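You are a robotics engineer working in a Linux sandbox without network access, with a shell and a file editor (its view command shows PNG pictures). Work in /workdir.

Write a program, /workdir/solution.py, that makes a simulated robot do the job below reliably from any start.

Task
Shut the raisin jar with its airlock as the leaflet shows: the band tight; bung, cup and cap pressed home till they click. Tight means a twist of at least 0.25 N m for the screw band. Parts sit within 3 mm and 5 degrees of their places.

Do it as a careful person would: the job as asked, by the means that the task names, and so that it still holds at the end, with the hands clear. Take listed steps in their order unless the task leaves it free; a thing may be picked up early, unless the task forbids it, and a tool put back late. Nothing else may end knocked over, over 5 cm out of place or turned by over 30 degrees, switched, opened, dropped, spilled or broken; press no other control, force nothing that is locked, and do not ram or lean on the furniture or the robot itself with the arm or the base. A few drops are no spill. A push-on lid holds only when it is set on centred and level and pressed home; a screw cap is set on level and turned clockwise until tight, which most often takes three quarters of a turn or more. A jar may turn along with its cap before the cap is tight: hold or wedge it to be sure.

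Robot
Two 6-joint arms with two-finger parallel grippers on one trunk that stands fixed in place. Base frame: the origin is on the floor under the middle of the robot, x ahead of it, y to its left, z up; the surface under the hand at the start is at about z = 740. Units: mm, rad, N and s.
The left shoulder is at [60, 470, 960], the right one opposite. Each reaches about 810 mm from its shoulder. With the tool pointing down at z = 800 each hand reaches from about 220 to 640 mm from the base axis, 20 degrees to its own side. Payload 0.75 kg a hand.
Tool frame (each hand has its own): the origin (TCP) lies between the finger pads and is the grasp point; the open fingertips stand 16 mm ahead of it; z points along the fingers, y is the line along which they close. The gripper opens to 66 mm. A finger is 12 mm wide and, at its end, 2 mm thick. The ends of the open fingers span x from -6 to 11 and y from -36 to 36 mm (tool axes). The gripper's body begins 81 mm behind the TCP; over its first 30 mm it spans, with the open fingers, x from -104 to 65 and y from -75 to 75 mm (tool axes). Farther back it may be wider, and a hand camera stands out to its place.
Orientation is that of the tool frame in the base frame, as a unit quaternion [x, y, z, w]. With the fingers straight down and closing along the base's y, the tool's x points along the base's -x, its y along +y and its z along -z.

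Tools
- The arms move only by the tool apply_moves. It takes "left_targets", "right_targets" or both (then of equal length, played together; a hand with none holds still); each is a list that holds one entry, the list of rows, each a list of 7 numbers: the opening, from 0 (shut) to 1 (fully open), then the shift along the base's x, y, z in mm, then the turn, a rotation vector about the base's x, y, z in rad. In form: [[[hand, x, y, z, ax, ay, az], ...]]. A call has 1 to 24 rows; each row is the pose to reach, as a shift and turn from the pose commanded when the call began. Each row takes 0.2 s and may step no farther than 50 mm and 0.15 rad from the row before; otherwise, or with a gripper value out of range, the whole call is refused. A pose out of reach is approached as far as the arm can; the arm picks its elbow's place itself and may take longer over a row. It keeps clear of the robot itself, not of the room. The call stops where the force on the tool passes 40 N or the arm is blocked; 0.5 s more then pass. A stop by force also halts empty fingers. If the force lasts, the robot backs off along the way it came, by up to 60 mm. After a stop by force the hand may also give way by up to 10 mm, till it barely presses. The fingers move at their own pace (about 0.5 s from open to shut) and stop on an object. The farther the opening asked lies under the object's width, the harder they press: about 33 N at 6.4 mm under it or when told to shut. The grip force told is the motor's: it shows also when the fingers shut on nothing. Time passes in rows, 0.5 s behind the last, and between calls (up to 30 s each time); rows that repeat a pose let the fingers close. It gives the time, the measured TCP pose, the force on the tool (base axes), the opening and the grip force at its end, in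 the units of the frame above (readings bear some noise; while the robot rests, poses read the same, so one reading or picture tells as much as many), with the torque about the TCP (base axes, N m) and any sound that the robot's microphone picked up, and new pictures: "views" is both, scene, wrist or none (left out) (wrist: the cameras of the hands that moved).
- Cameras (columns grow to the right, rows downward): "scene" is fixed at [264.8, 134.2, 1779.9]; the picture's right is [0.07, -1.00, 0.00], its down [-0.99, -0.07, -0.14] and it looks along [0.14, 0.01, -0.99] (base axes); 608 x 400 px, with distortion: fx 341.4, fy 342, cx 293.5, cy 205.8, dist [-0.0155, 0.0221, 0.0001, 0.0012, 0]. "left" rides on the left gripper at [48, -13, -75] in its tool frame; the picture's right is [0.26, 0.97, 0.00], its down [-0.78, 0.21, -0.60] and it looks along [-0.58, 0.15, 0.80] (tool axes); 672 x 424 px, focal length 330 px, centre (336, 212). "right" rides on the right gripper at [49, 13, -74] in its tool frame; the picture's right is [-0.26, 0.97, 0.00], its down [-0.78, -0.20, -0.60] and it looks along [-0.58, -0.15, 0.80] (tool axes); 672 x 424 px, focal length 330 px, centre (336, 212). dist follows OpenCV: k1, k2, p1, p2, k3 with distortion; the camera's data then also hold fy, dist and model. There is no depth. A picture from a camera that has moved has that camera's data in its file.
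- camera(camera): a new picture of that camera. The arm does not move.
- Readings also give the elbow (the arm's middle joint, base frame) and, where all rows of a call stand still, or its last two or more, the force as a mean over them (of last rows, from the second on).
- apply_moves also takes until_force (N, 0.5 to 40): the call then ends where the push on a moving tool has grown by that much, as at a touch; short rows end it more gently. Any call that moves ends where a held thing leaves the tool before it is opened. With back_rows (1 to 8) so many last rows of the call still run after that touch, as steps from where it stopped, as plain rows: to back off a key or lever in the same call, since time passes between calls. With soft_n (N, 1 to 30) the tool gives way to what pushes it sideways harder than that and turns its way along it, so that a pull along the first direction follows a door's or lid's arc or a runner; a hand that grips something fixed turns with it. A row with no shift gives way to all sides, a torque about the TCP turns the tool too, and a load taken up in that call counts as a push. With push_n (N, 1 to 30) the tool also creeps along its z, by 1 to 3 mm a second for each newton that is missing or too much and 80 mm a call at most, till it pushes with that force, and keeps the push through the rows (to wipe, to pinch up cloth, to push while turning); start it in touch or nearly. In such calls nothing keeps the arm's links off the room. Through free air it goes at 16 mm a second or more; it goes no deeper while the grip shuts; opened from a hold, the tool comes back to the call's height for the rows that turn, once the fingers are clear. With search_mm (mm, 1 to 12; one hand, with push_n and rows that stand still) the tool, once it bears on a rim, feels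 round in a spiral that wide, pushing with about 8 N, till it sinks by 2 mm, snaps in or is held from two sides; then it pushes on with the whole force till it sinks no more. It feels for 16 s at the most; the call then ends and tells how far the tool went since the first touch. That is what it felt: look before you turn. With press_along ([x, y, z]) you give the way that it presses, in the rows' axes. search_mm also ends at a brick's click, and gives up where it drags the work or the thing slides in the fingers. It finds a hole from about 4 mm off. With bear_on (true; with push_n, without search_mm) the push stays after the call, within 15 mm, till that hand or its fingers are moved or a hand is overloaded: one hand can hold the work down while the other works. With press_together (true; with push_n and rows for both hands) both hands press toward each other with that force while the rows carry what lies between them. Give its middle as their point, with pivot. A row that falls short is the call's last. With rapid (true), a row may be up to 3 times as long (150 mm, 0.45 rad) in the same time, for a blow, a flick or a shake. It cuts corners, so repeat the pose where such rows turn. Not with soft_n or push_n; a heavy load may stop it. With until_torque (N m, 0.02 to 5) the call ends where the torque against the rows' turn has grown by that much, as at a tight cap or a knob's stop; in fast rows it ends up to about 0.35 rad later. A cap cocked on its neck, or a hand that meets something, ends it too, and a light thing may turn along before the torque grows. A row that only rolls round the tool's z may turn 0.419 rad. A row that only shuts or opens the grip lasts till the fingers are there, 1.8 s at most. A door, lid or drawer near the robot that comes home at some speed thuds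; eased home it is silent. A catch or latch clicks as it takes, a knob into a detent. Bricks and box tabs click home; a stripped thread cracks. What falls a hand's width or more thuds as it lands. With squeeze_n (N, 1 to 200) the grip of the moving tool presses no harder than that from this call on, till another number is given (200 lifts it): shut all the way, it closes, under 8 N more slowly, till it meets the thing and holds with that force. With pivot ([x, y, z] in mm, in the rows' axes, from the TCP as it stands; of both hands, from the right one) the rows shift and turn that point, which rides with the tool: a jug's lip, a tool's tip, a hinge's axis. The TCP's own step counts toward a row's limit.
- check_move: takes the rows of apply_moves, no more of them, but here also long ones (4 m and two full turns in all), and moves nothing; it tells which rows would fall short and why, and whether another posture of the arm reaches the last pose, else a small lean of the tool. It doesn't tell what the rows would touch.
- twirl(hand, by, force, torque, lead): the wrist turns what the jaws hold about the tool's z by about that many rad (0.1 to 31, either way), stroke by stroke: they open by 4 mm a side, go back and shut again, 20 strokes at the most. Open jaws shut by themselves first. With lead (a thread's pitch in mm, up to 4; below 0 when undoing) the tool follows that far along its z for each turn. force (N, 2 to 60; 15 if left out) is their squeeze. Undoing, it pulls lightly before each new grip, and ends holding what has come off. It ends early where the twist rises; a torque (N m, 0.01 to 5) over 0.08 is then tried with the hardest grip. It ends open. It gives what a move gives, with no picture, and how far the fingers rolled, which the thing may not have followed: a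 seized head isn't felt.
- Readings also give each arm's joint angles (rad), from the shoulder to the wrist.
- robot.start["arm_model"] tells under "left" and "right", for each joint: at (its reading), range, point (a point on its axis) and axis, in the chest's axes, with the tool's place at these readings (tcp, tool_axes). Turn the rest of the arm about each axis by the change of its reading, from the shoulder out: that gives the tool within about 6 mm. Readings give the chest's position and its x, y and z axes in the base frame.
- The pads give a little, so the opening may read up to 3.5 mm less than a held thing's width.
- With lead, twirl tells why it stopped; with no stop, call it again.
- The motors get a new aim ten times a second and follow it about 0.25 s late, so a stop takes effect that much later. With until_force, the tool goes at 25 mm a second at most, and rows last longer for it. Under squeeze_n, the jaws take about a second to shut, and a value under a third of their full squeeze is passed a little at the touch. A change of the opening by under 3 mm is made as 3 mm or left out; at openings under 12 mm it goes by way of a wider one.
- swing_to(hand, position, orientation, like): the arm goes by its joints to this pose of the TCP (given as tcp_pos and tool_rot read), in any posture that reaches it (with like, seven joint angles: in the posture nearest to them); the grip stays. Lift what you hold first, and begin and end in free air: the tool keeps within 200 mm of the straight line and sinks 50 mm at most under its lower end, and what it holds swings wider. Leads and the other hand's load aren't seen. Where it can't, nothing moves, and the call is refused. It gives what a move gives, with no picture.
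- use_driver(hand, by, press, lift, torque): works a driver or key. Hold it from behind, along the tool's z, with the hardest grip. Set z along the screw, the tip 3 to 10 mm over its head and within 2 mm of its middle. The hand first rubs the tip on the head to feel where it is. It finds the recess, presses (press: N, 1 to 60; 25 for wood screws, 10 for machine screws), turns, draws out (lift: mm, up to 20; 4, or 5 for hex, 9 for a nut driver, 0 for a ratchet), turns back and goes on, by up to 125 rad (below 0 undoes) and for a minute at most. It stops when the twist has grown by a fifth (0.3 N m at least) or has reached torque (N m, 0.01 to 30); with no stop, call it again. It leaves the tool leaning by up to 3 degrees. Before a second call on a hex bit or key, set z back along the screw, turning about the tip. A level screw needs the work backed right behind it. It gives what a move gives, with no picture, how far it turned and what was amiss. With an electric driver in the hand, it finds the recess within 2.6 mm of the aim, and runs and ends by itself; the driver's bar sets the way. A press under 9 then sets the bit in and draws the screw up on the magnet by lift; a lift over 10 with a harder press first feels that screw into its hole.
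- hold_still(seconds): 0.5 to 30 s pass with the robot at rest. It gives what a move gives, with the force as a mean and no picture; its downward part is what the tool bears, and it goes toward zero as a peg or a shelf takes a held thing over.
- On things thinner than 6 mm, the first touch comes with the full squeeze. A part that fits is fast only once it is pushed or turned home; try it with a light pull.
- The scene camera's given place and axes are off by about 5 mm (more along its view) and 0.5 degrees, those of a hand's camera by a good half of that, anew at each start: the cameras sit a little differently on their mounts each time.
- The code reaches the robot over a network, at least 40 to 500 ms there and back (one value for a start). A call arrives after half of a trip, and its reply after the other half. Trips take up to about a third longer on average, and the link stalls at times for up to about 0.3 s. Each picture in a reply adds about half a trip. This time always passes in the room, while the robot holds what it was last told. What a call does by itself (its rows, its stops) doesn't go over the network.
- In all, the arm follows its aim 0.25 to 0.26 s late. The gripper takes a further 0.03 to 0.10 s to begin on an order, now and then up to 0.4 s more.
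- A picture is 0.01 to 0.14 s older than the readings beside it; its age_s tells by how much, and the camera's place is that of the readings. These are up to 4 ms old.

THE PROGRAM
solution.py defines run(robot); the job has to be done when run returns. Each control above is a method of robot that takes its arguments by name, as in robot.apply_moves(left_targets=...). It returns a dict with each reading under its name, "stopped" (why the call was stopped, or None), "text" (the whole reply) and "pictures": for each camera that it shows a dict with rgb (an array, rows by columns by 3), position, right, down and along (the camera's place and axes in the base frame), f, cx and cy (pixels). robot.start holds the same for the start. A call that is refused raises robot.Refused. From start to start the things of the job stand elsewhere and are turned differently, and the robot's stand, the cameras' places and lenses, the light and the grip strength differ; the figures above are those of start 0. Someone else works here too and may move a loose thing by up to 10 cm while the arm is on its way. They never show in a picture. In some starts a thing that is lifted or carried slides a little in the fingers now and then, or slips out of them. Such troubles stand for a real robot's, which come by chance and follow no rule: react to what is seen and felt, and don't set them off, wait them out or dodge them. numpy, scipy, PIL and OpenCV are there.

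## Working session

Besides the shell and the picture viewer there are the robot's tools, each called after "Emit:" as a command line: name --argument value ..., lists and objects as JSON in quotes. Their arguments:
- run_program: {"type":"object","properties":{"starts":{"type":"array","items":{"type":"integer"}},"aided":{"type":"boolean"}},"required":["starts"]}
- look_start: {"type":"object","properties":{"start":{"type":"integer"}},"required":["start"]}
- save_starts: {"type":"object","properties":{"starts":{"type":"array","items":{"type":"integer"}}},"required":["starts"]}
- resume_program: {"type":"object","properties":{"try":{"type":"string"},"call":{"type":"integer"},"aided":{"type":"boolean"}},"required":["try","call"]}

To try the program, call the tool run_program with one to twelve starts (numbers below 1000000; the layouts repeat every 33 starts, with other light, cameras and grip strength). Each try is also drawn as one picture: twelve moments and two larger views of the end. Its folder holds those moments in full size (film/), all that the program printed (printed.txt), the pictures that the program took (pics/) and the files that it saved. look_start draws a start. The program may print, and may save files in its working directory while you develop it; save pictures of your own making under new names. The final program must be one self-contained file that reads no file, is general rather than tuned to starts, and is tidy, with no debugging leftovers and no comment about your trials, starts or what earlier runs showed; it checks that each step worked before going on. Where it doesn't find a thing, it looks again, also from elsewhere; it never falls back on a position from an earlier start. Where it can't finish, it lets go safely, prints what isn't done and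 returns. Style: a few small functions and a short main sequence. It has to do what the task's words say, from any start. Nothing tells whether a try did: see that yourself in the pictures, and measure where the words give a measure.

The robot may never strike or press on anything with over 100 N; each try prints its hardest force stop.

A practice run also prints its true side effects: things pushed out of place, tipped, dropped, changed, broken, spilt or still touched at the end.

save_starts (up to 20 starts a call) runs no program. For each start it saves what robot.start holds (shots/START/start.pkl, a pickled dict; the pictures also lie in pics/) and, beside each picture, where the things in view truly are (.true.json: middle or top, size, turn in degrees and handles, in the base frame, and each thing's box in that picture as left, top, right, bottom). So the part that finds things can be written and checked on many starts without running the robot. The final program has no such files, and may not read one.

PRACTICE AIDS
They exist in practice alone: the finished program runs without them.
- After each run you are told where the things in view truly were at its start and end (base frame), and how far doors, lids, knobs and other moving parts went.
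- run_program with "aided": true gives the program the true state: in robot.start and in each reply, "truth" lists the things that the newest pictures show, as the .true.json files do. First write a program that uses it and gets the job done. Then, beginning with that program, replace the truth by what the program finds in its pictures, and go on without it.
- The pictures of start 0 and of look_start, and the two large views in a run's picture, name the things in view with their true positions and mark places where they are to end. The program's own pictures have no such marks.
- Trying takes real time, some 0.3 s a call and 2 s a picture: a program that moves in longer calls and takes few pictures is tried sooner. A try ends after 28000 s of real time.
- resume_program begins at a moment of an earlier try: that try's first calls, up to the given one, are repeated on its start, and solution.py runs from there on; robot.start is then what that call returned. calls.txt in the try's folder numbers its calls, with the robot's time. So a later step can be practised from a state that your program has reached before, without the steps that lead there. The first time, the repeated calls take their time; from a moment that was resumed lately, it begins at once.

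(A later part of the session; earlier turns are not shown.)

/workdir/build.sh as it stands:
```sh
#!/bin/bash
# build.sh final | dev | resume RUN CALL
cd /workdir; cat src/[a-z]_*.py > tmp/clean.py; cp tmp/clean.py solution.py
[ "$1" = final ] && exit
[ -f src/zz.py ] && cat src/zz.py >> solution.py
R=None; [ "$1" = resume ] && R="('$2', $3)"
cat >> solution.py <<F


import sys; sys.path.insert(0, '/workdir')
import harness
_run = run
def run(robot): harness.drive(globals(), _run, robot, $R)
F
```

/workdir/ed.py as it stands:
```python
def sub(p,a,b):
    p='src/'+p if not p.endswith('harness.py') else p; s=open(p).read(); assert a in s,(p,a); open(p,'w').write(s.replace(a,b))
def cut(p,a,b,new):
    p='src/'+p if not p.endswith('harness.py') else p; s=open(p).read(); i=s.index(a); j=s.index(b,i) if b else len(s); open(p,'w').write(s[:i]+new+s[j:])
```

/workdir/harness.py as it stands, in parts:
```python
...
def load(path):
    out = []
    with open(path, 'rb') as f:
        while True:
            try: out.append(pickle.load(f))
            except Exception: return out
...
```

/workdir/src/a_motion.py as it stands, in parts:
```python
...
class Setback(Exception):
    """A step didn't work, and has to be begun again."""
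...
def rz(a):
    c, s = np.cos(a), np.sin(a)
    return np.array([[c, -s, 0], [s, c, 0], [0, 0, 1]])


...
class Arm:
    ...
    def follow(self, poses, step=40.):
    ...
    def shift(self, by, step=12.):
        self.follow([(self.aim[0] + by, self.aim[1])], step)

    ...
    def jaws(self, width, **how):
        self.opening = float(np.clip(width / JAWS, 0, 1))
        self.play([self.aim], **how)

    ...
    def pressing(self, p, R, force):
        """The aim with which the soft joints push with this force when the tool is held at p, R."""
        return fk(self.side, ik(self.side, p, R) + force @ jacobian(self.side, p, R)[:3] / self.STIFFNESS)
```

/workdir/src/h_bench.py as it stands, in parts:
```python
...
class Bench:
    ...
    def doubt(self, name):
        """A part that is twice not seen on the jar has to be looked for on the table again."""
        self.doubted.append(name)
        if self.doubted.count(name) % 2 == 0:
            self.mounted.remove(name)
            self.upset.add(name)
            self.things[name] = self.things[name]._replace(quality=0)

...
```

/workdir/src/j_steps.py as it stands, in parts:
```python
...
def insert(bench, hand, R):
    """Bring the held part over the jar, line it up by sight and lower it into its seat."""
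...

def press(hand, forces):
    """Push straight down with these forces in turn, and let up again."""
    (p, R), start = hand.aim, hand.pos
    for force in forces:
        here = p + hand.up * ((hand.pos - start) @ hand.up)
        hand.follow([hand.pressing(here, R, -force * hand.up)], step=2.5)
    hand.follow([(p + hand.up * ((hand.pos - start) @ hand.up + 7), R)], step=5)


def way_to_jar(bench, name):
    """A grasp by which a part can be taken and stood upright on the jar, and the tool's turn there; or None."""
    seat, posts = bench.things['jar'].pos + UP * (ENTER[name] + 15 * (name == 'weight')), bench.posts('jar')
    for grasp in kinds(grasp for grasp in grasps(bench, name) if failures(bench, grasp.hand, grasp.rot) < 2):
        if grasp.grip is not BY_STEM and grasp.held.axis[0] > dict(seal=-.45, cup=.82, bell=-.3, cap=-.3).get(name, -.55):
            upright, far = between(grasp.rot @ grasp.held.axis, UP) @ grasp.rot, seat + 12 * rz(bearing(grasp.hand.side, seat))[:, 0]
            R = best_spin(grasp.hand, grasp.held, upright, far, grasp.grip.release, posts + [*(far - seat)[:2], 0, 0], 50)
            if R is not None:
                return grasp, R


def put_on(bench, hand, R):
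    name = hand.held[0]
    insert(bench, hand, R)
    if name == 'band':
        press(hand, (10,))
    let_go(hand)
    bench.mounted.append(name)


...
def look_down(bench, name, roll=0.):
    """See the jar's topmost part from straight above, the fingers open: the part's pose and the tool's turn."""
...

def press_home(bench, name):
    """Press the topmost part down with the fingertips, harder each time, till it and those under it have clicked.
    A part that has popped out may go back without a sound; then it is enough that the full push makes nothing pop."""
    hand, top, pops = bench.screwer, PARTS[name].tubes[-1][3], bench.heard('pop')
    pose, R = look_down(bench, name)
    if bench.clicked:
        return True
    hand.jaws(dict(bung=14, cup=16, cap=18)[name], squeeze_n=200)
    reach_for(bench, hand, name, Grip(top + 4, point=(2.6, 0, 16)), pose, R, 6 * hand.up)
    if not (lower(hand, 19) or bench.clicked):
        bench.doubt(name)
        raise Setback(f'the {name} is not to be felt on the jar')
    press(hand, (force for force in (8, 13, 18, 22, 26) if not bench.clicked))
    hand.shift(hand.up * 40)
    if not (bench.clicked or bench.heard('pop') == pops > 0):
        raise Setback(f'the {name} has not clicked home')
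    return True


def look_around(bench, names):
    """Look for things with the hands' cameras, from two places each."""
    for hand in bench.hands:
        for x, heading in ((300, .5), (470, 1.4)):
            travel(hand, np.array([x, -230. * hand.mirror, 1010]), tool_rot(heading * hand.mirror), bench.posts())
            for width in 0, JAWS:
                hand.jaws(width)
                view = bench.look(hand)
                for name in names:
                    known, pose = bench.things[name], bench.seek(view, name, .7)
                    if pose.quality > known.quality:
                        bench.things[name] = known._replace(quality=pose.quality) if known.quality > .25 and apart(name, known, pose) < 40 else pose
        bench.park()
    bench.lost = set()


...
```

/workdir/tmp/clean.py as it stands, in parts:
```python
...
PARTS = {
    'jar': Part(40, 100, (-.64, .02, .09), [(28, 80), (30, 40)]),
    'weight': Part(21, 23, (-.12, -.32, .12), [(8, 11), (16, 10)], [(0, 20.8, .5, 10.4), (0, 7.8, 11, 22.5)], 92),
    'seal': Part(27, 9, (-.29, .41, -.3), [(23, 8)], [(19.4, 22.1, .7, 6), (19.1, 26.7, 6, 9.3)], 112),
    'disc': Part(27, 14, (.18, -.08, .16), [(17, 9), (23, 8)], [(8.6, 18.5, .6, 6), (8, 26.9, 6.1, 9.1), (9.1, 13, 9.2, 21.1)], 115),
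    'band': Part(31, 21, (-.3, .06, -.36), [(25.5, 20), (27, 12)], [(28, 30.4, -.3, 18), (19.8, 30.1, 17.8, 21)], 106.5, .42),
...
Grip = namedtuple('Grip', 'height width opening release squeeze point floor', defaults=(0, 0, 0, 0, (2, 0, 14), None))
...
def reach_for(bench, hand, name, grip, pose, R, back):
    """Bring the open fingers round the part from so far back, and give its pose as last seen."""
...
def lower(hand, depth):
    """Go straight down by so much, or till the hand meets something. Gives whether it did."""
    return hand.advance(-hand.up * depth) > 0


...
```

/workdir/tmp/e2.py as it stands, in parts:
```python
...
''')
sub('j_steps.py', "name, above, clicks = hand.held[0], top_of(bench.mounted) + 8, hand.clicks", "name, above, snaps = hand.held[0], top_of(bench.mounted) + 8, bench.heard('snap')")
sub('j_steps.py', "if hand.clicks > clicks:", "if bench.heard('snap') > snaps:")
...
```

```bash
cd /workdir && cat > tmp/e3.py <<'E'
import sys; sys.path.insert(0,'/workdir')
from ed import *
cut('j_steps.py', 'def press(hand, forces):', 'def way_to_jar', '''def press(hand, spot, forces):
    """Push straight down with these forces in turn, steering the tool to stay under the spot, and let up again."""
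    (p, R), start, steer = hand.aim, hand.pos, np.zeros(3)
    for force in forces:
        steer += np.cross(hand.up, np.cross(spot - hand.pos, hand.up))
        here = p + steer + hand.up * ((hand.pos - start) @ hand.up)
        hand.follow([hand.pressing(here, R, -force * hand.up)], step=2.5)
    hand.follow([(p + hand.up * ((hand.pos - start) @ hand.up + 7), R)], step=5)


''')
sub('j_steps.py', "press(hand, (10,))", "press(hand, hand.pos, (10,))")
cut('j_steps.py', 'def press_home(bench, name):', 'def look_around', '''def press_home(bench, name):
    """Press the topmost part down with the fingertips till it and those under it have clicked, and no more: that can pop one out."""
    hand, top = bench.screwer, PARTS[name].tubes[-1][3]
    pose, R = look_down(bench, name)
    if bench.clicked:
        return True
    hand.jaws(dict(bung=14, cup=16, cap=18)[name], squeeze_n=200)
    reach_for(bench, hand, name, Grip(top + 4, point=(2.6, 0, 16)), pose, R, 6 * hand.up)
    spot = hand.pos
    if not (lower(hand, 19) or bench.clicked):
        bench.doubt(name)
        raise Setback(f'the {name} is not to be felt on the jar')
    press(hand, spot, (force for force in (8, 13, 18, 22, 26, 22, 18, 13) if not bench.clicked))
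    hand.shift(hand.up * 40)
    if not bench.clicked:
        raise Setback(f'the {name} has not clicked home')
    return True


''')
E
python3 tmp/e3.py && ./build.sh dev
```

```text
(no output)
```

Emit:
resume_program --try "051_start1038" --call 676 --aided true

```text
start 1038: the program ran to its end; ended at 1657 s after 230 calls; force stops 1, the hardest at 40 N; side effects: none; picture: runs/055_start1038/film.png
truly, at the start (base frame, mm): raisin jar middle [538.0, -164.0, 799.0], turned 128.0 degrees; stoneware weight middle [438.0, 7.0, 752.0], turned 175.0 degrees; jar seal middle [359.0, -265.0, 745.0], turned 10.0 degrees; lid disc middle [620.0, 53.0, 750.0], turned 23.0 degrees; airlock bell middle [483.0, -75.0, 755.0], turned -98.0 degrees; screw band middle [478.0, -318.0, 750.0], turned 66.0 degrees; bored bung middle [442.0, -145.0, 749.0], turned 69.0 degrees; airlock cup middle [674.0, -59.0, 756.0], turned 85.0 degrees; vent cap middle [364.0, -84.0, 746.0], turned 26.0 degrees; airlock block middle [590.0, -270.0, 750.0], turned -90.0 degrees; dried starter pack middle [385.0, 175.0, 748.0], turned -4.0 degrees; salt pack middle [495.0, 175.0, 748.0], turned 5.0 degrees; mill deck middle [540.0, -693.0, 758.0], turned -90.0 degrees; deck rest middle [540.0, -693.0, 746.0], turned -90.0 degrees; brown mailer right inner wall middle [451.0, 279.0, 741.0], turned to -0.0 degrees (shut 90.0, open 0.0); notched side panel middle [664.0, -702.0, 783.0], turned -90.0 degrees
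truly, at the end (base frame, mm): raisin jar middle [442.0, -177.0, 799.0], turned 72.0 degrees; lid disc middle [442.0, -177.0, 866.0], turned -54.0 degrees; screw band middle [442.0, -177.0, 857.0], turned -63.0 degrees; vent cap middle [442.0, -178.0, 944.0], turned 80.0 degrees; brown mailer left front ear middle [370.0, 582.0, 741.0], turned to -0.0 degrees (shut 90.0, open 0.0); brown mailer front wall middle [369.0, 470.0, 741.0], turned to 0.0 degrees (shut 90.0, open 0.0); brown mailer left outer wall middle [451.0, 594.0, 741.0], turned to -0.0 degrees (shut 90.0, open 0.0); brown mailer left wall top middle [451.0, 628.0, 741.0], turned to -0.0 degrees (shut 90.0, open 0.0); brown mailer middle [451.0, 470.0, 741.0], turned -90.0 degrees; brown mailer left inner wall middle [451.0, 661.0, 741.0], turned to -0.0 degrees (shut 90.0, open 0.0); brown mailer right front ear middle [370.0, 358.0, 741.0], turned to -0.0 degrees (shut 90.0, open 0.0); brown mailer left back ear middle [532.0, 582.0, 741.0], turned to 0.0 degrees (shut 90.0, open 0.0); brown mailer back wall middle [533.0, 470.0, 741.0], turned to -0.0 degrees (shut 90.0, open 0.0); brown mailer right outer wall middle [451.0, 346.0, 741.0], turned to -0.0 degrees (shut 90.0, open 0.0); mill deck middle [540.0, -693.0, 758.0], turned -90.0 degrees; brown mailer right wall top middle [451.0, 312.0, 741.0], turned to -0.0 degrees (shut 90.0, open 0.0)
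truly, parts that move: brown mailer right inner wall turns from 90 (shut) to 0 (open) degrees: -0 at the start, -0 to -0 on the way, -0 at the end; brown mailer left front ear turns from 90 (shut) to 0 (open) degrees: -0 at the start, -0 to -0 on the way, -0 at the end; brown mailer front wall turns from 90 (shut) to 0 (open) degrees: 0 at the start, 0 to 0 on the way, 0 at the end; brown mailer left outer wall turns from 90 (shut) to 0 (open) degrees: -0 at the start, -0 to -0 on the way, -0 at the end; brown mailer left wall top turns from 90 (shut) to 0 (open) degrees: -0 at the start, -0 to -0 on the way, -0 at the end; brown mailer left inner wall turns from 90 (shut) to 0 (open) degrees: -0 at the start, -0 to -0 on the way, -0 at the end; brown mailer right front ear turns from 90 (shut) to 0 (open) degrees: -0 at the start, -0 to -0 on the way, -0 at the end; brown mailer left back ear turns from 90 (shut) to 0 (open) degrees: 0 at the start, 0 to 0 on the way, 0 at the end
the cap has not clicked home
the cap has not clicked home
the cap has not clicked home
the cap has not clicked home
the cap has not clicked home
the cap has not clicked home
the cap has not clicked home
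stopped in row 3 (right hand): the force on the tool passed its limit at 40 N (the readings are from after the stop)
Not done: cap
```

```bash
cd /workdir && cat > tmp/tp2.py <<'E'
import sys,glob,re; sys.path.insert(0,'/workdir')
import harness, numpy as np
T=harness.load(f'runs/{sys.argv[1]}/tape.pkl')
for i,(n,k,r) in enumerate(T[:int(sys.argv[2])]):
    t={t['name']:t for t in r.get('truth') or []}
    if n!='apply_moves' or 'bored bung' not in t or 'raisin jar' not in t: continue
    side='left' if 'left_targets' in k else 'right'; c=t['vent cap']
    if r[side+'_tcp_pos'][2]<1040: print('  ',i,np.subtract(c['centre'],t['raisin jar']['centre'])[:2],'cap',c['foot_top_z'],c['tilt'],'bung',t.get('bored bung',{}).get('foot_top_z'),'tcp',r[side+'_tcp_pos'],'F',r[side+'_force'],r.get('heard') or '')
E
python3 tmp/tp2.py 055_start1038 64; grep -c SETBACK runs/055_start1038/out.txt
```

```text
   12 [0. 0.] cap [939.0, 951.0] 0 bung [868.0, 887.0] tcp [436.9, -169.2, 997.4] F [0.2, -0.3, 2.6] 
   13 [0. 0.] cap [939.0, 951.0] 0 bung [868.0, 887.0] tcp [439.4, -170.8, 976.6] F [-1.0, 0.2, 2.6] 
   15 [0. 0.] cap [939.0, 951.0] 0 bung [868.0, 887.0] tcp [440.1, -170.2, 977.1] F [0.2, -0.3, 2.1] 
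   16 [0. 0.] cap [939.0, 951.0] 0 bung [868.0, 887.0] tcp [441.9, -171.7, 977.4] F [-1.3, -3.0, 1.5] 
   18 [0. 0.] cap [939.0, 951.0] 0 bung [868.0, 887.0] tcp [441.2, -170.4, 974.1] F [2.0, 1.0, 3.9] 
   19 [0. 0.] cap [939.0, 951.0] 0 bung [868.0, 887.0] tcp [440.2, -170.4, 970.2] F [3.6, 1.0, 3.5] 
   21 [0. 3.] cap [938.0, 952.0] 2 bung [867.0, 887.0] tcp [440.4, -168.2, 968.1] F [5.9, 3.9, 10.5] 
   22 [0. 2.] cap [938.0, 952.0] 2 bung [867.0, 887.0] tcp [439.4, -168.4, 968.0] F [5.6, 4.6, 11.5] 
   23 [-2.  1.] cap [938.0, 952.0] 2 bung [867.0, 887.0] tcp [437.9, -169.6, 968.2] F [-1.5, -0.8, 6.1] 
   24 [-3.  1.] cap [938.0, 952.0] 2 bung [867.0, 887.0] tcp [437.5, -169.7, 967.6] F [1.9, 1.4, 13.4] 
   25 [-2.  1.] cap [937.0, 951.0] 2 bung [867.0, 887.0] tcp [437.9, -169.5, 967.1] F [-2.2, 1.0, 17.8] 
   26 [-1.  0.] cap [937.0, 950.0] 1 bung [866.0, 886.0] tcp [439.6, -171.1, 966.5] F [-0.2, 2.8, 24.4] 
   27 [-1.  0.] cap [937.0, 950.0] 1 bung [866.0, 886.0] tcp [439.6, -171.2, 966.3] F [-1.4, 2.8, 27.9] 
   28 [-1.  0.] cap [937.0, 950.0] 1 bung [866.0, 886.0] tcp [439.9, -171.0, 966.2] F [6.9, 9.0, 37.9] 
   29 [-1.  0.] cap [937.0, 950.0] 1 bung [866.0, 886.0] tcp [439.5, -171.4, 966.3] F [1.8, 4.0, 30.2] 
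   30 [-1. -1.] cap [937.0, 950.0] 1 bung [866.0, 886.0] tcp [439.4, -171.7, 966.4] F [-0.7, 1.9, 25.2] 
   31 [ 0. -1.] cap [937.0, 950.0] 1 bung [866.0, 885.0] tcp [439.8, -171.8, 966.6] F [1.6, 3.6, 20.3] 
   32 [-2. -1.] cap [938.0, 952.0] 2 bung [867.0, 887.0] tcp [437.8, -172.6, 969.1] F [-2.1, -1.7, 0.2] 
   33 [0. 0.] cap [939.0, 951.0] 0 bung [868.0, 887.0] tcp [438.4, -172.3, 1006.7] F [-7.2, -6.4, -4.1] 
   37 [0. 0.] cap [939.0, 951.0] 0 bung [868.0, 887.0] tcp [299.7, -557.5, 1036.3] F [0.2, -0.3, -0.6] 
   38 [0. 0.] cap [939.0, 951.0] 0 bung [868.0, 887.0] tcp [438.4, -170.5, 1008.5] F [1.7, 1.6, 4.1] 
   39 [0. 0.] cap [939.0, 951.0] 0 bung [868.0, 887.0] tcp [438.2, -170.8, 1007.0] F [1.2, 1.2, 2.3] 
   40 [0. 0.] cap [939.0, 951.0] 0 bung [868.0, 887.0] tcp [436.9, -171.2, 998.1] F [2.3, 0.3, 4.0] 
   42 [0. 0.] cap [939.0, 951.0] 0 bung [868.0, 887.0] tcp [435.7, -170.0, 997.1] F [0.9, 1.3, 3.7] 
   43 [0. 0.] cap [939.0, 951.0] 0 bung [868.0, 887.0] tcp [440.0, -172.1, 977.0] F [0.5, 1.0, 2.9] 
   45 [0. 0.] cap [939.0, 951.0] 0 bung [868.0, 887.0] tcp [440.7, -171.3, 973.3] F [2.5, 0.0, 3.6] 
   47 [0. 1.] cap [938.0, 951.0] 1 bung [867.0, 887.0] tcp [441.3, -169.6, 968.4] F [4.9, 2.4, 5.9] 
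   48 [0. 2.] cap [938.0, 952.0] 2 bung [867.0, 887.0] tcp [440.6, -168.9, 968.1] F [5.5, 3.9, 12.5] 
   49 [-1.  1.] cap [938.0, 951.0] 2 bung [867.0, 887.0] tcp [439.2, -170.0, 968.1] F [1.9, 1.5, 7.8] 
   50 [-3.  0.] cap [937.0, 952.0] 3 bung [867.0, 887.0] tcp [437.4, -170.8, 967.7] F [-3.8, -0.4, 11.9] 
   51 [-3.  0.] cap [937.0, 951.0] 3 bung [866.0, 887.0] tcp [437.3, -170.8, 966.9] F [-3.7, -1.0, 18.4] 
   52 [-3.  0.] cap [937.0, 951.0] 3 bung [866.0, 887.0] tcp [437.5, -170.6, 966.6] F [-4.2, 0.2, 24.0] 
   53 [-1.  0.] cap [937.0, 950.0] 1 bung [866.0, 886.0] tcp [439.9, -171.0, 966.3] F [-7.3, -2.9, 26.5] 
   54 [-1.  0.] cap [937.0, 950.0] 1 bung [866.0, 886.0] tcp [440.1, -171.0, 966.1] F [-3.4, -0.4, 33.4] 
   55 [-1. -1.] cap [937.0, 950.0] 1 bung [866.0, 886.0] tcp [440.2, -171.3, 966.2] F [-0.3, 3.1, 31.1] 
   56 [-1. -1.] cap [937.0, 950.0] 1 bung [866.0, 886.0] tcp [440.3, -171.5, 966.3] F [-1.0, 2.4, 25.5] 
   57 [ 0. -1.] cap [937.0, 950.0] 0 bung [866.0, 885.0] tcp [440.7, -171.9, 966.6] F [1.9, 5.7, 20.5] 
   58 [-3. -1.] cap [938.0, 953.0] 3 bung [867.0, 888.0] tcp [437.1, -173.1, 969.0] F [-8.2, -6.6, -1.8] 
   59 [0. 0.] cap [939.0, 951.0] 0 bung [868.0, 887.0] tcp [437.5, -173.0, 1004.8] F [-7.2, -5.8, -3.4] 
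   63 [0. 0.] cap [939.0, 951.0] 0 bung [868.0, 887.0] tcp [300.5, -557.3, 1036.5] F [5.1, -1.4, 3.0] 
8
```

```bash
cd /workdir && python3 tmp/tp2.py 055_start1038 240 | awk '$0!~/, (9[7-9][0-9]|10[0-9][0-9])\.[0-9]\] F/ || /bung \[866/' | tail -n +25 | cut -c1-135 | awk 'NR>40'; python3 - <<'E'
import sys; sys.path.insert(0,'/workdir')
import harness
T=harness.load('/workdir/runs/055_start1038/tape.pkl')
print([(i,r['heard']) for i,(n,k,r) in enumerate(T) if r.get('heard')])
E
```

```text
   134 [-2. -1.] cap [937.0, 950.0] 2 bung [866.0, 886.0] tcp [438.1, -172.1, 966.2] F [-4.3, -0.6, 28.4] 
   135 [-1. -1.] cap [937.0, 950.0] 1 bung [866.0, 886.0] tcp [439.0, -172.4, 966.3] F [-7.6, -3.2, 22.6] 
   136 [ 0. -1.] cap [937.0, 950.0] 0 bung [866.0, 885.0] tcp [440.1, -172.4, 966.5] F [1.8, 4.1, 21.2] 
   137 [-2. -2.] cap [937.0, 951.0] 2 bung [866.0, 886.0] tcp [437.6, -173.4, 967.5] F [-2.4, -2.8, 1.2] 
   156 [0. 1.] cap [938.0, 952.0] 2 bung [867.0, 887.0] tcp [441.2, -170.5, 968.1] F [7.2, 4.9, 9.6] 
   157 [-1.  1.] cap [938.0, 952.0] 2 bung [867.0, 887.0] tcp [440.3, -170.9, 968.0] F [6.4, 4.7, 12.2] 
   158 [-2.  0.] cap [938.0, 952.0] 2 bung [867.0, 887.0] tcp [439.0, -171.7, 968.0] F [0.5, 1.5, 5.5] 
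   159 [-2.  1.] cap [938.0, 952.0] 2 bung [867.0, 887.0] tcp [439.0, -171.0, 967.5] F [-0.6, 1.3, 14.5] 
   160 [-2.  0.] cap [937.0, 951.0] 2 bung [867.0, 887.0] tcp [438.8, -171.3, 967.0] F [-0.2, 1.9, 18.9] 
   161 [-1. -1.] cap [937.0, 950.0] 1 bung [866.0, 886.0] tcp [440.5, -172.7, 966.5] F [-2.0, 0.8, 22.5] 
   162 [-1. -1.] cap [937.0, 950.0] 1 bung [866.0, 885.0] tcp [440.8, -172.7, 966.4] F [-1.9, 1.1, 28.7] 
   163 [-1. -1.] cap [937.0, 950.0] 1 bung [866.0, 886.0] tcp [440.8, -172.6, 966.2] F [-0.6, 3.4, 33.5] 
   164 [-1. -1.] cap [937.0, 950.0] 1 bung [866.0, 885.0] tcp [440.8, -172.7, 966.3] F [1.8, 5.3, 32.2] 
   165 [-1. -1.] cap [937.0, 950.0] 1 bung [866.0, 886.0] tcp [440.9, -173.5, 966.3] F [-1.0, 3.9, 24.8] 
   166 [-1. -1.] cap [937.0, 950.0] 0 bung [866.0, 885.0] tcp [441.2, -173.6, 966.5] F [0.7, 3.9, 21.1] 
   167 [-3. -2.] cap [938.0, 952.0] 2 bung [867.0, 888.0] tcp [438.5, -174.1, 968.7] F [-2.9, -3.7, 2.1] 
   187 [0. 2.] cap [938.0, 952.0] 2 bung [867.0, 887.0] tcp [440.3, -170.4, 968.0] F [6.3, 4.9, 10.4] 
   188 [0. 1.] cap [938.0, 952.0] 2 bung [867.0, 887.0] tcp [439.8, -170.8, 968.1] F [3.6, 3.4, 10.2] 
   189 [-2.  0.] cap [938.0, 952.0] 2 bung [867.0, 887.0] tcp [437.6, -172.1, 968.1] F [-2.9, -1.3, 4.4] 
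   190 [-2.  1.] cap [938.0, 952.0] 2 bung [867.0, 887.0] tcp [438.6, -171.6, 967.6] F [-0.9, 1.2, 12.4] 
   191 [-2.  1.] cap [937.0, 951.0] 2 bung [867.0, 887.0] tcp [438.4, -171.4, 967.1] F [2.2, 3.5, 19.7] 
   192 [-1. -1.] cap [937.0, 950.0] 1 bung [866.0, 885.0] tcp [439.9, -173.3, 966.3] F [4.2, 5.6, 26.0] 
   193 [-1. -1.] cap [937.0, 950.0] 1 bung [866.0, 886.0] tcp [439.9, -173.3, 966.2] F [3.3, 6.0, 30.5] 
   194 [-1. -1.] cap [937.0, 950.0] 1 bung [866.0, 886.0] tcp [439.4, -173.4, 966.0] F [3.5, 6.0, 35.0] 
   195 [-1. -1.] cap [937.0, 950.0] 1 bung [866.0, 886.0] tcp [439.5, -173.4, 966.2] F [6.3, 8.4, 32.3] 
   196 [-1. -2.] cap [937.0, 950.0] 1 bung [866.0, 886.0] tcp [439.2, -174.0, 966.4] F [-1.7, 2.1, 24.3] 
   197 [-1. -2.] cap [937.0, 950.0] 1 bung [866.0, 886.0] tcp [439.5, -174.1, 966.6] F [-2.8, 1.7, 19.0] 
   198 [-2. -3.] cap [938.0, 952.0] 2 bung [867.0, 888.0] tcp [437.6, -175.6, 969.0] F [-6.8, -4.3, -1.5] 
   215 [0. 1.] cap [938.0, 952.0] 1 bung [867.0, 887.0] tcp [440.7, -171.3, 968.4] F [5.4, 2.5, 7.9] 
   216 [0. 1.] cap [938.0, 952.0] 2 bung [867.0, 887.0] tcp [440.2, -170.7, 967.8] F [5.4, 4.9, 12.9] 
   217 [-2.  0.] cap [938.0, 952.0] 2 bung [867.0, 887.0] tcp [438.9, -171.9, 968.1] F [0.4, 0.7, 6.7] 
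   218 [-3.  0.] cap [937.0, 952.0] 2 bung [867.0, 887.0] tcp [438.2, -171.9, 967.6] F [0.7, 2.6, 14.7] 
   219 [-3. -1.] cap [937.0, 951.0] 3 bung [867.0, 887.0] tcp [437.7, -172.9, 967.0] F [3.3, 5.2, 21.1] 
   220 [-3. -1.] cap [937.0, 951.0] 3 bung [866.0, 887.0] tcp [437.5, -173.7, 966.8] F [-2.5, 1.8, 25.1] 
   221 [-1. -1.] cap [937.0, 950.0] 1 bung [866.0, 886.0] tcp [439.9, -173.9, 966.1] F [-0.5, 3.8, 28.9] 
   222 [ 0. -1.] cap [937.0, 950.0] 0 bung [866.0, 885.0] tcp [440.4, -174.0, 967.3] F [0.8, 0.8, 3.3] 
   223 [ 0. -1.] cap [938.0, 950.0] 0 bung [866.0, 885.0] tcp [440.4, -174.4, 1032.4] F [-7.9, -7.3, -4.4] 
[]
```

```bash
cd /workdir && grep -n "heard\|SETBACK\|PRESS_HOME" runs/025_start37/out.txt | cut -c1-170 | tail -12; cat > tmp/e4.py <<'E'
import sys; sys.path.insert(0,'/workdir')
from ed import *
cut('j_steps.py', 'def press(hand, spot, forces):', 'def way_to_jar', '''def press(hand, aim, start, forces):
    """Push straight down from where the tool stood free with this aim, with these forces in turn, and let up again.
    The later pushes rock a little, so that a part which leans can right itself."""
    (p, R), steer = aim, np.zeros(3)
    for i, force in enumerate(forces):
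        sunk = hand.up * ((hand.pos - start) @ hand.up)
        steer += (start + sunk - hand.pos) / 2
        hand.follow([hand.pressing(p + sunk + steer + 4 * (i > 4) * rz(2.4 * i)[:, 0], R, -force * hand.up)], step=2.5)
    hand.follow([(p + hand.up * ((hand.pos - start) @ hand.up + 7), R)], step=5)


''')
sub('j_steps.py', "press(hand, hand.pos, (10,))", "press(hand, hand.aim, hand.pos, [10])")
sub('j_steps.py', "    spot = hand.pos\n", "    aim, start = hand.aim, hand.pos\n")
sub('j_steps.py', "press(hand, spot, (force for force in (8, 13, 18, 22, 26, 22, 18, 13) if not bench.clicked))", "press(hand, aim, start, (force for force in [8, 13, 18, 22] + [25] * 7 if not bench.clicked))")
E
python3 tmp/e4.py && cat > src/zz.py <<'E'


def persist(step, bench, *names):
    for _ in range(2):
        try:
            if step(bench, *names):
                return True
        except Setback as why:
            print(why)
E
./build.sh dev
```

```text
633:[651] PRESS_HOME bung
654:[670] SETBACK stopped in row 2 (left hand): the force on the tool passed its limit at 40 N (the readings are from after the stop)
656:[673] PRESS_HOME bung
679:[695] SETBACK the bung does not click
681:[698] PRESS_HOME bung
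704:[719] SETBACK the bung does not click
706:[722] PRESS_HOME bung
727:[742] SETBACK the bung does not click
729:[745] PRESS_HOME bung
750:[765] SETBACK stopped in row 2 (left hand): the force on the tool passed its limit at 40 N (the readings are from after the stop)
752:[768] PRESS_HOME bung
757:[773] SETBACK the bung is not to be seen on the jar
```

Emit:
resume_program --try "051_start1038" --call 676 --aided true

```text
start 1038: the program ran to its end; ended at 1388 s after 70 calls; force stops 0; side effects: none; picture: runs/056_start1038/film.png
truly, at the start (base frame, mm): raisin jar middle [538.0, -164.0, 799.0], turned 128.0 degrees; stoneware weight middle [438.0, 7.0, 752.0], turned 175.0 degrees; jar seal middle [359.0, -265.0, 745.0], turned 10.0 degrees; lid disc middle [620.0, 53.0, 750.0], turned 23.0 degrees; airlock bell middle [483.0, -75.0, 755.0], turned -98.0 degrees; screw band middle [478.0, -318.0, 750.0], turned 66.0 degrees; bored bung middle [442.0, -145.0, 749.0], turned 69.0 degrees; airlock cup middle [674.0, -59.0, 756.0], turned 85.0 degrees; vent cap middle [364.0, -84.0, 746.0], turned 26.0 degrees; airlock block middle [590.0, -270.0, 750.0], turned -90.0 degrees; dried starter pack middle [385.0, 175.0, 748.0], turned -4.0 degrees; salt pack middle [495.0, 175.0, 748.0], turned 5.0 degrees; mill deck middle [540.0, -693.0, 758.0], turned -90.0 degrees; deck rest middle [540.0, -693.0, 746.0], turned -90.0 degrees; brown mailer right inner wall middle [451.0, 279.0, 741.0], turned to -0.0 degrees (shut 90.0, open 0.0); notched side panel middle [664.0, -702.0, 783.0], turned -90.0 degrees
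truly, at the end (base frame, mm): raisin jar middle [442.0, -176.0, 799.0], turned 72.0 degrees; lid disc middle [442.0, -176.0, 866.0], turned -55.0 degrees; screw band middle [442.0, -176.0, 857.0], turned -63.0 degrees; vent cap middle [442.0, -176.0, 944.0], turned 72.0 degrees; brown mailer left front ear middle [370.0, 582.0, 741.0], turned to -0.0 degrees (shut 90.0, open 0.0); brown mailer front wall middle [369.0, 470.0, 741.0], turned to 0.0 degrees (shut 90.0, open 0.0); brown mailer left outer wall middle [451.0, 594.0, 741.0], turned to -0.0 degrees (shut 90.0, open 0.0); brown mailer left wall top middle [451.0, 628.0, 741.0], turned to -0.0 degrees (shut 90.0, open 0.0); brown mailer middle [451.0, 470.0, 741.0], turned -90.0 degrees; brown mailer left inner wall middle [451.0, 661.0, 741.0], turned to -0.0 degrees (shut 90.0, open 0.0); brown mailer right front ear middle [370.0, 358.0, 741.0], turned to -0.0 degrees (shut 90.0, open 0.0); brown mailer left back ear middle [532.0, 582.0, 741.0], turned to 0.0 degrees (shut 90.0, open 0.0); brown mailer back wall middle [533.0, 470.0, 741.0], turned to -0.0 degrees (shut 90.0, open 0.0); brown mailer right outer wall middle [451.0, 346.0, 741.0], turned to -0.0 degrees (shut 90.0, open 0.0); mill deck middle [540.0, -693.0, 758.0], turned -90.0 degrees; brown mailer right wall top middle [451.0, 312.0, 741.0], turned to -0.0 degrees (shut 90.0, open 0.0)
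truly, parts that move: brown mailer right inner wall turns from 90 (shut) to 0 (open) degrees: -0 at the start, -0 to -0 on the way, -0 at the end; brown mailer left front ear turns from 90 (shut) to 0 (open) degrees: -0 at the start, -0 to -0 on the way, -0 at the end; brown mailer front wall turns from 90 (shut) to 0 (open) degrees: 0 at the start, 0 to 0 on the way, 0 at the end; brown mailer left outer wall turns from 90 (shut) to 0 (open) degrees: -0 at the start, -0 to -0 on the way, -0 at the end; brown mailer left wall top turns from 90 (shut) to 0 (open) degrees: -0 at the start, -0 to -0 on the way, -0 at the end; brown mailer left inner wall turns from 90 (shut) to 0 (open) degrees: -0 at the start, -0 to -0 on the way, -0 at the end; brown mailer right front ear turns from 90 (shut) to 0 (open) degrees: -0 at the start, -0 to -0 on the way, -0 at the end; brown mailer left back ear turns from 90 (shut) to 0 (open) degrees: 0 at the start, 0 to 0 on the way, 0 at the end
the cap has not clicked home
the cap has not clicked home
Not done: cap
```

```bash
cd /workdir; python3 tmp/tp2.py 056_start1038 90 | cut -c1-135 | grep -v ", 99[0-9]\.[0-9]\] F"; grep -c heard runs/056_start1038/out.txt
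```

```text
   13 [0. 0.] cap [939.0, 951.0] 0 bung [868.0, 887.0] tcp [439.0, -170.0, 978.5] F [0.2, 1.2, 3.2] 
   14 [0. 0.] cap [939.0, 951.0] 0 bung [868.0, 887.0] tcp [440.1, -170.1, 977.6] F [2.4, 0.9, 2.4] 
   16 [0. 0.] cap [939.0, 951.0] 0 bung [868.0, 887.0] tcp [441.0, -168.9, 973.0] F [1.6, -0.2, 3.5] 
   17 [0. 0.] cap [939.0, 951.0] 0 bung [868.0, 887.0] tcp [440.4, -169.5, 971.1] F [1.7, 1.8, 3.8] 
   19 [1. 2.] cap [938.0, 951.0] 1 bung [867.0, 887.0] tcp [440.9, -168.0, 968.1] F [6.1, 5.5, 9.8] 
   20 [0. 2.] cap [938.0, 951.0] 1 bung [867.0, 887.0] tcp [440.0, -168.7, 968.1] F [5.1, 5.6, 11.3] 
   21 [-1.  1.] cap [938.0, 951.0] 1 bung [867.0, 887.0] tcp [438.9, -169.5, 968.3] F [0.7, 1.5, 7.6] 
   22 [-2.  0.] cap [938.0, 951.0] 2 bung [867.0, 887.0] tcp [437.5, -169.8, 967.6] F [-4.5, -1.9, 11.3] 
   23 [-2.  2.] cap [937.0, 951.0] 2 bung [867.0, 887.0] tcp [438.2, -168.6, 967.1] F [-6.1, -2.1, 16.4] 
   24 [-2.  1.] cap [937.0, 951.0] 2 bung [866.0, 887.0] tcp [438.0, -168.6, 966.8] F [-1.4, 0.8, 21.7] 
   25 [-1.  0.] cap [937.0, 950.0] 1 bung [866.0, 886.0] tcp [439.3, -169.6, 966.3] F [0.6, 1.7, 28.3] 
   26 [-1.  0.] cap [937.0, 950.0] 1 bung [866.0, 886.0] tcp [439.0, -169.9, 966.2] F [-2.0, -0.1, 29.0] 
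   27 [-1.  0.] cap [937.0, 950.0] 1 bung [866.0, 886.0] tcp [438.9, -170.2, 966.1] F [-10.0, -3.8, 27.3] 
   28 [-1.  0.] cap [937.0, 950.0] 1 bung [866.0, 886.0] tcp [439.0, -169.8, 966.2] F [-5.6, -4.0, 27.9] 
   29 [-1.  0.] cap [937.0, 950.0] 1 bung [866.0, 886.0] tcp [438.7, -169.9, 966.1] F [7.3, 9.7, 34.2] 
   30 [0. 1.] cap [937.0, 950.0] 1 bung [866.0, 886.0] tcp [439.9, -169.1, 966.1] F [-12.4, -6.4, 28.3] 
   31 [-1.  0.] cap [937.0, 950.0] 1 bung [866.0, 886.0] tcp [439.4, -169.4, 966.1] F [7.8, 7.7, 34.9] 
   32 [0. 0.] cap [937.0, 950.0] 1 bung [866.0, 885.0] tcp [439.6, -170.4, 966.2] F [1.9, 5.2, 32.9] 
   33 [-1. -2.] cap [937.0, 951.0] 2 bung [866.0, 886.0] tcp [438.4, -172.2, 967.9] F [-5.9, -4.2, -2.5] 
   34 [ 0. -1.] cap [938.0, 950.0] 0 bung [866.0, 885.0] tcp [439.3, -172.0, 1007.4] F [-7.2, -6.0, -4.1] 
   38 [ 0. -1.] cap [938.0, 950.0] 0 bung [866.0, 885.0] tcp [300.0, -556.8, 1036.2] F [3.1, 0.2, 1.0] 
   39 [ 0. -1.] cap [938.0, 950.0] 0 bung [866.0, 885.0] tcp [435.7, -172.5, 1007.5] F [1.5, 1.0, 3.2] 
   40 [ 0. -1.] cap [938.0, 950.0] 0 bung [866.0, 885.0] tcp [435.4, -172.6, 1006.9] F [1.3, 0.6, 3.3] 
   44 [ 0. -1.] cap [938.0, 950.0] 0 bung [866.0, 885.0] tcp [441.2, -171.4, 978.0] F [1.8, 0.4, 2.8] 
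   45 [ 0. -1.] cap [938.0, 950.0] 0 bung [866.0, 885.0] tcp [440.2, -171.5, 978.4] F [2.2, 0.9, 3.1] 
   47 [ 0. -1.] cap [938.0, 950.0] 0 bung [866.0, 885.0] tcp [440.3, -171.2, 970.9] F [2.0, 1.0, 2.8] 
   49 [1. 0.] cap [937.0, 950.0] 1 bung [866.0, 886.0] tcp [441.0, -169.5, 967.0] F [4.3, 3.9, 11.3] 
   50 [0. 0.] cap [937.0, 950.0] 1 bung [866.0, 886.0] tcp [440.5, -169.7, 967.0] F [5.3, 4.3, 11.9] 
   51 [-1. -1.] cap [937.0, 950.0] 1 bung [866.0, 886.0] tcp [439.3, -170.6, 967.0] F [-3.0, -1.5, 5.8] 
   52 [-2.  0.] cap [937.0, 950.0] 2 bung [866.0, 886.0] tcp [438.6, -170.3, 966.9] F [-3.5, -1.6, 12.3] 
   53 [-1.  1.] cap [937.0, 950.0] 2 bung [866.0, 886.0] tcp [439.2, -169.4, 966.6] F [0.4, 1.5, 18.4] 
   54 [-1.  1.] cap [937.0, 950.0] 2 bung [866.0, 886.0] tcp [439.4, -169.4, 966.4] F [1.1, 1.8, 25.5] 
   55 [-1.  1.] cap [937.0, 950.0] 2 bung [866.0, 886.0] tcp [439.3, -169.2, 966.2] F [5.9, 6.3, 33.4] 
   56 [-2.  0.] cap [937.0, 950.0] 2 bung [866.0, 886.0] tcp [438.9, -169.6, 966.1] F [5.1, 5.8, 36.3] 
   57 [-2.  0.] cap [937.0, 950.0] 2 bung [866.0, 886.0] tcp [438.8, -170.5, 966.1] F [-4.2, 0.7, 31.4] 
   58 [-2.  0.] cap [937.0, 950.0] 2 bung [866.0, 886.0] tcp [438.8, -170.4, 966.2] F [-0.1, 1.4, 32.4] 
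   59 [-3.  0.] cap [937.0, 951.0] 3 bung [866.0, 886.0] tcp [437.2, -171.4, 966.4] F [10.4, 11.8, 34.6] 
   60 [-1.  0.] cap [937.0, 950.0] 1 bung [866.0, 886.0] tcp [439.7, -170.8, 966.2] F [-10.2, -4.3, 27.1] 
   61 [-2.  0.] cap [937.0, 950.0] 2 bung [866.0, 886.0] tcp [438.9, -170.9, 966.3] F [9.5, 10.3, 35.0] 
   62 [-2.  0.] cap [937.0, 950.0] 2 bung [866.0, 886.0] tcp [438.9, -171.3, 966.3] F [5.8, 9.4, 35.5] 
   63 [0. 0.] cap [938.0, 950.0] 0 bung [866.0, 885.0] tcp [438.7, -172.0, 967.9] F [-6.9, -6.1, -2.4] 
   64 [0. 0.] cap [938.0, 950.0] 0 bung [866.0, 885.0] tcp [439.1, -171.8, 1002.5] F [-4.3, -4.9, -3.4] 
0
```

```bash
cd /workdir && rm -f src/zz.py tmp/back tmp/sounds && ./build.sh final && python3 -m py_compile solution.py && rm -rf old/src_057 && cp -r src old/src_057 && cp solution.py old/solution_057.py; grep -n "harness\|open(" solution.py
```

```text
(no output)
```

Emit:
run_program --starts '[1041,1042,1043,1044,1045,1046,1047,1048,1049,1050,1051,1052]'

```text
start 1041: the program ran to its end; ended at 1315 s after 605 calls; force stops 0; side effects: none; picture: runs/057_start1041/film.png
truly, at the start (base frame, mm): raisin jar middle [463.0, 98.0, 799.0], turned -129.0 degrees; stoneware weight middle [338.0, 91.0, 752.0], turned 166.0 degrees; jar seal middle [313.0, 6.0, 745.0], turned -75.0 degrees; lid disc middle [575.0, 12.0, 750.0], turned 136.0 degrees; airlock bell middle [335.0, -95.0, 755.0], turned -41.0 degrees; screw band middle [431.0, -60.0, 750.0], turned -28.0 degrees; bored bung middle [287.0, -84.0, 749.0], turned 176.0 degrees; airlock cup middle [560.0, -179.0, 756.0], turned -5.0 degrees; vent cap middle [340.0, 182.0, 746.0], turned -55.0 degrees; airlock block middle [540.0, -120.0, 750.0],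 turned -90.0 degrees; dried starter pack middle [335.0, 325.0, 748.0], turned -4.0 degrees; salt pack middle [445.0, 325.0, 748.0], turned 5.0 degrees; malt tin middle [545.0, 330.0, 748.0], turned -90.0 degrees; brown mailer right inner wall middle [401.0, 429.0, 741.0], turned to -0.0 degrees (shut 90.0, open 0.0)
truly, at the end (base frame, mm): raisin jar middle [408.0, 149.0, 799.0], turned -176.0 degrees; lid disc middle [408.0, 150.0, 866.0], turned 88.0 degrees; screw band middle [408.0, 149.0, 857.0], turned 114.0 degrees; bored bung middle [408.0, 150.0, 876.0], turned 167.0 degrees; airlock cup middle [408.0, 150.0, 909.0], turned -74.0 degrees; vent cap middle [408.0, 150.0, 944.0], turned 34.0 degrees; brown mailer right front ear middle [320.0, 508.0, 741.0], turned to -0.0 degrees (shut 90.0, open 0.0); brown mailer front wall middle [319.0, 620.0, 741.0], turned to 0.0 degrees (shut 90.0, open 0.0); brown mailer right outer wall middle [401.0, 496.0, 741.0], turned to -0.0 degrees (shut 90.0, open 0.0); brown mailer middle [401.0, 620.0, 741.0], turned -90.0 degrees; brown mailer right wall top middle [401.0, 462.0, 741.0], turned to -0.0 degrees (shut 90.0, open 0.0); brown mailer right inner wall middle [401.0, 429.0, 741.0], turned to -0.0 degrees (shut 90.0, open 0.0); mill deck middle [490.0, -542.0, 758.0], turned -90.0 degrees; brown mailer left front ear middle [320.0, 733.0, 741.0], turned to -0.0 degrees (shut 90.0, open 0.0); brown mailer right back ear middle [481.0, 508.0, 741.0], turned to 0.0 degrees (shut 90.0, open 0.0); brown mailer back wall middle [483.0, 620.0, 741.0], turned to -0.0 degrees (shut 90.0, open 0.0)
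truly, parts that move: brown mailer right inner wall turns from 90 (shut) to 0 (open) degrees: -0 at the start, -0 to -0 on the way, -0 at the end; brown mailer right front ear turns from 90 (shut) to 0 (open) degrees: -0 at the start, -0 to -0 on the way, -0 at the end; brown mailer front wall turns from 90 (shut) to 0 (open) degrees: 0 at the start, 0 to 0 on the way, 0 at the end; brown mailer right outer wall turns from 90 (shut) to 0 (open) degrees: -0 at the start, -0 to -0 on the way, -0 at the end; brown mailer right wall top turns from 90 (shut) to 0 (open) degrees: -0 at the start, -0 to -0 on the way, -0 at the end; brown mailer left front ear turns from 90 (shut) to 0 (open) degrees: -0 at the start, -0 to -0 on the way, -0 at the end; brown mailer right back ear turns from 90 (shut) to 0 (open) degrees: 0 at the start, 0 to 0 on the way, 0 at the end; brown mailer back wall turns from 90 (shut) to 0 (open) degrees: -0 at the start, -0 to -0 on the way, -0 at the end
the cup is not where it seemed to be

start 1042: the program ran to its end; ended at 1165 s after 626 calls; force stops 0; side effects: none; picture: runs/057_start1042/film.png
truly, at the start (base frame, mm): raisin jar middle [430.0, -87.0, 799.0], turned -82.0 degrees; stoneware weight middle [444.0, -250.0, 752.0], turned 70.0 degrees; jar seal middle [396.0, 42.0, 745.0], turned 47.0 degrees; lid disc middle [542.0, 64.0, 750.0], turned -42.0 degrees; airlock bell middle [522.0, -1.0, 755.0], turned 94.0 degrees; screw band middle [543.0, -259.0, 750.0], turned -107.0 degrees; bored bung middle [508.0, -167.0, 749.0], turned 73.0 degrees; airlock cup middle [700.0, -145.0, 756.0], turned 23.0 degrees; vent cap middle [580.0, -65.0, 746.0], turned 51.0 degrees; dried starter pack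 middle [435.0, 175.0, 748.0], turned -4.0 degrees; salt pack middle [545.0, 175.0, 748.0], turned 5.0 degrees; airlock block middle [640.0, -270.0, 750.0], turned -90.0 degrees; brown mailer right inner wall middle [501.0, 279.0, 741.0], turned to -0.0 degrees (shut 90.0, open 0.0); brown mailer right front ear middle [420.0, 358.0, 741.0], turned to -0.0 degrees (shut 90.0, open 0.0); brown mailer right wall top middle [501.0, 312.0, 741.0], turned to -0.0 degrees (shut 90.0, open 0.0)
truly, at the end (base frame, mm): raisin jar middle [420.0, -86.0, 799.0], turned -134.0 degrees; lid disc middle [421.0, -86.0, 866.0], turned -83.0 degrees; airlock bell middle [419.0, -86.0, 928.0], turned 65.0 degrees; screw band middle [420.0, -86.0, 857.0], turned 24.0 degrees; airlock cup middle [421.0, -86.0, 909.0], turned -39.0 degrees; vent cap middle [421.0, -86.0, 944.0], turned -57.0 degrees; brown mailer left front ear middle [420.0, 583.0, 741.0], turned to -0.0 degrees (shut 90.0, open 0.0); brown mailer front wall middle [419.0, 470.0, 741.0], turned to 0.0 degrees (shut 90.0, open 0.0); brown mailer left outer wall middle [501.0, 594.0, 741.0], turned to -0.0 degrees (shut 90.0, open 0.0); brown mailer left wall top middle [501.0, 628.0, 741.0], turned to -0.0 degrees (shut 90.0, open 0.0); brown mailer middle [501.0, 470.0, 741.0], turned -90.0 degrees; brown mailer left inner wall middle [501.0, 661.0, 741.0], turned to -0.0 degrees (shut 90.0, open 0.0); brown mailer right front ear middle [420.0, 358.0, 741.0], turned to -0.0 degrees (shut 90.0, open 0.0); brown mailer left back ear middle [581.0, 583.0, 741.0], turned to 0.0 degrees (shut 90.0, open 0.0); brown mailer right outer wall middle [501.0, 346.0, 741.0], turned to -0.0 degrees (shut 90.0, open 0.0); brown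 mailer back wall middle [583.0, 470.0, 741.0], turned to -0.0 degrees (shut 90.0, open 0.0)
truly, parts that move: brown mailer right inner wall turns from 90 (shut) to 0 (open) degrees: -0 at the start, -0 to -0 on the way, -0 at the end; brown mailer right front ear turns from 90 (shut) to 0 (open) degrees: -0 at the start, -0 to -0 on the way, -0 at the end; brown mailer right wall top turns from 90 (shut) to 0 (open) degrees: -0 at the start, -0 to -0 on the way, -0 at the end; brown mailer left front ear turns from 90 (shut) to 0 (open) degrees: -0 at the start, -0 to -0 on the way, -0 at the end; brown mailer front wall turns from 90 (shut) to 0 (open) degrees: 0 at the start, 0 to 0 on the way, 0 at the end; brown mailer left outer wall turns from 90 (shut) to 0 (open) degrees: -0 at the start, -0 to -0 on the way, -0 at the end; brown mailer left wall top turns from 90 (shut) to 0 (open) degrees: -0 at the start, -0 to -0 on the way, -0 at the end; brown mailer left inner wall turns from 90 (shut) to 0 (open) degrees: -0 at the start, -0 to -0 on the way, -0 at the end

start 1043: the program ran to its end; ended at 1345 s after 811 calls; force stops 0; side effects: none; picture: runs/057_start1043/film.png
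truly, at the start (base frame, mm): raisin jar middle [372.0, 38.0, 799.0], turned -40.0 degrees; stoneware weight middle [345.0, 146.0, 752.0], turned 76.0 degrees; jar seal middle [362.0, -104.0, 745.0], turned 19.0 degrees; lid disc middle [524.0, 90.0, 750.0], turned -152.0 degrees; airlock bell middle [371.0, -189.0, 755.0], turned 156.0 degrees; screw band middle [461.0, -174.0, 750.0], turned -84.0 degrees; bored bung middle [461.0, 212.0, 749.0], turned 3.0 degrees; airlock cup middle [488.0, -73.0, 756.0], turned -1.0 degrees; vent cap middle [304.0, -179.0, 746.0], turned 16.0 degrees; dried starter pack middle [335.0, 275.0, 748.0], turned -4.0 degrees; salt pack middle [445.0, 275.0, 748.0], turned 5.0 degrees; malt tin middle [545.0, 280.0, 748.0], turned -90.0 degrees; brown mailer right inner wall middle [401.0, 379.0, 741.0], turned to -0.0 degrees (shut 90.0, open 0.0); brown mailer right wall top middle [401.0, 412.0, 741.0], turned to -0.0 degrees (shut 90.0, open 0.0); brown mailer right outer wall middle [401.0, 446.0, 741.0], turned to -0.0 degrees (shut 90.0, open 0.0); airlock block middle [540.0, -170.0, 750.0], turned -90.0 degrees
truly, at the end (base frame, mm): raisin jar middle [343.0, 48.0, 799.0], turned -165.0 degrees; lid disc middle [342.0, 48.0, 866.0], turned 71.0 degrees; screw band middle [343.0, 48.0, 857.0], turned 12.0 degrees; bored bung middle [342.0, 48.0, 876.0], turned 19.0 degrees; airlock cup middle [342.0, 48.0, 909.0], turned -100.0 degrees; vent cap middle [342.0, 48.0, 944.0], turned -161.0 degrees; brown mailer front wall middle [319.0, 570.0, 741.0], turned to 0.0 degrees (shut 90.0, open 0.0); brown mailer right front ear middle [320.0, 458.0, 741.0], turned to -0.0 degrees (shut 90.0, open 0.0); brown mailer middle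 [401.0, 570.0, 741.0], turned -90.0 degrees; brown mailer left front ear middle [320.0, 682.0, 741.0], turned to -0.0 degrees (shut 90.0, open 0.0); brown mailer right outer wall middle [401.0, 446.0, 741.0], turned to -0.0 degrees (shut 90.0, open 0.0); mill deck middle [490.0, -593.0, 758.0], turned -90.0 degrees; brown mailer left outer wall middle [401.0, 694.0, 741.0], turned to -0.0 degrees (shut 90.0, open 0.0); brown mailer right wall top middle [401.0, 412.0, 741.0], turned to -0.0 degrees (shut 90.0, open 0.0); brown mailer back wall middle [483.0, 570.0, 741.0], turned to -0.0 degrees (shut 90.0, open 0.0); brown mailer right inner wall middle [401.0, 379.0, 741.0], turned to -0.0 degrees (shut 90.0, open 0.0)
truly, parts that move: brown mailer right inner wall turns from 90 (shut) to 0 (open) degrees: -0 at the start, -0 to -0 on the way, -0 at the end; brown mailer right wall top turns from 90 (shut) to 0 (open) degrees: -0 at the start, -0 to -0 on the way, -0 at the end; brown mailer right outer wall turns from 90 (shut) to 0 (open) degrees: -0 at the start, -0 to -0 on the way, -0 at the end; brown mailer front wall turns from 90 (shut) to 0 (open) degrees: 0 at the start, 0 to 0 on the way, 0 at the end; brown mailer right front ear turns from 90 (shut) to 0 (open) degrees: -0 at the start, -0 to -0 on the way, -0 at the end; brown mailer left front ear turns from 90 (shut) to 0 (open) degrees: -0 at the start, -0 to -0 on the way, -0 at the end; brown mailer left outer wall turns from 90 (shut) to 0 (open) degrees: -0 at the start, -0 to -0 on the way, -0 at the end; brown mailer right back ear turns from 90 (shut) to 0 (open) degrees: 0 at the start, 0 to 0 on the way, 0 at the end
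the cap has not clicked home
the cap has not clicked home
the cap has not clicked home
the cap has not clicked home
the cap has not clicked home
the cap has not clicked home
the cap has not clicked home
the cap has not clicked home
Not done: cap

start 1044: the program ran to its end; ended at 1147 s after 582 calls; force stops 0; side effects: none; picture: runs/057_start1044/film.png
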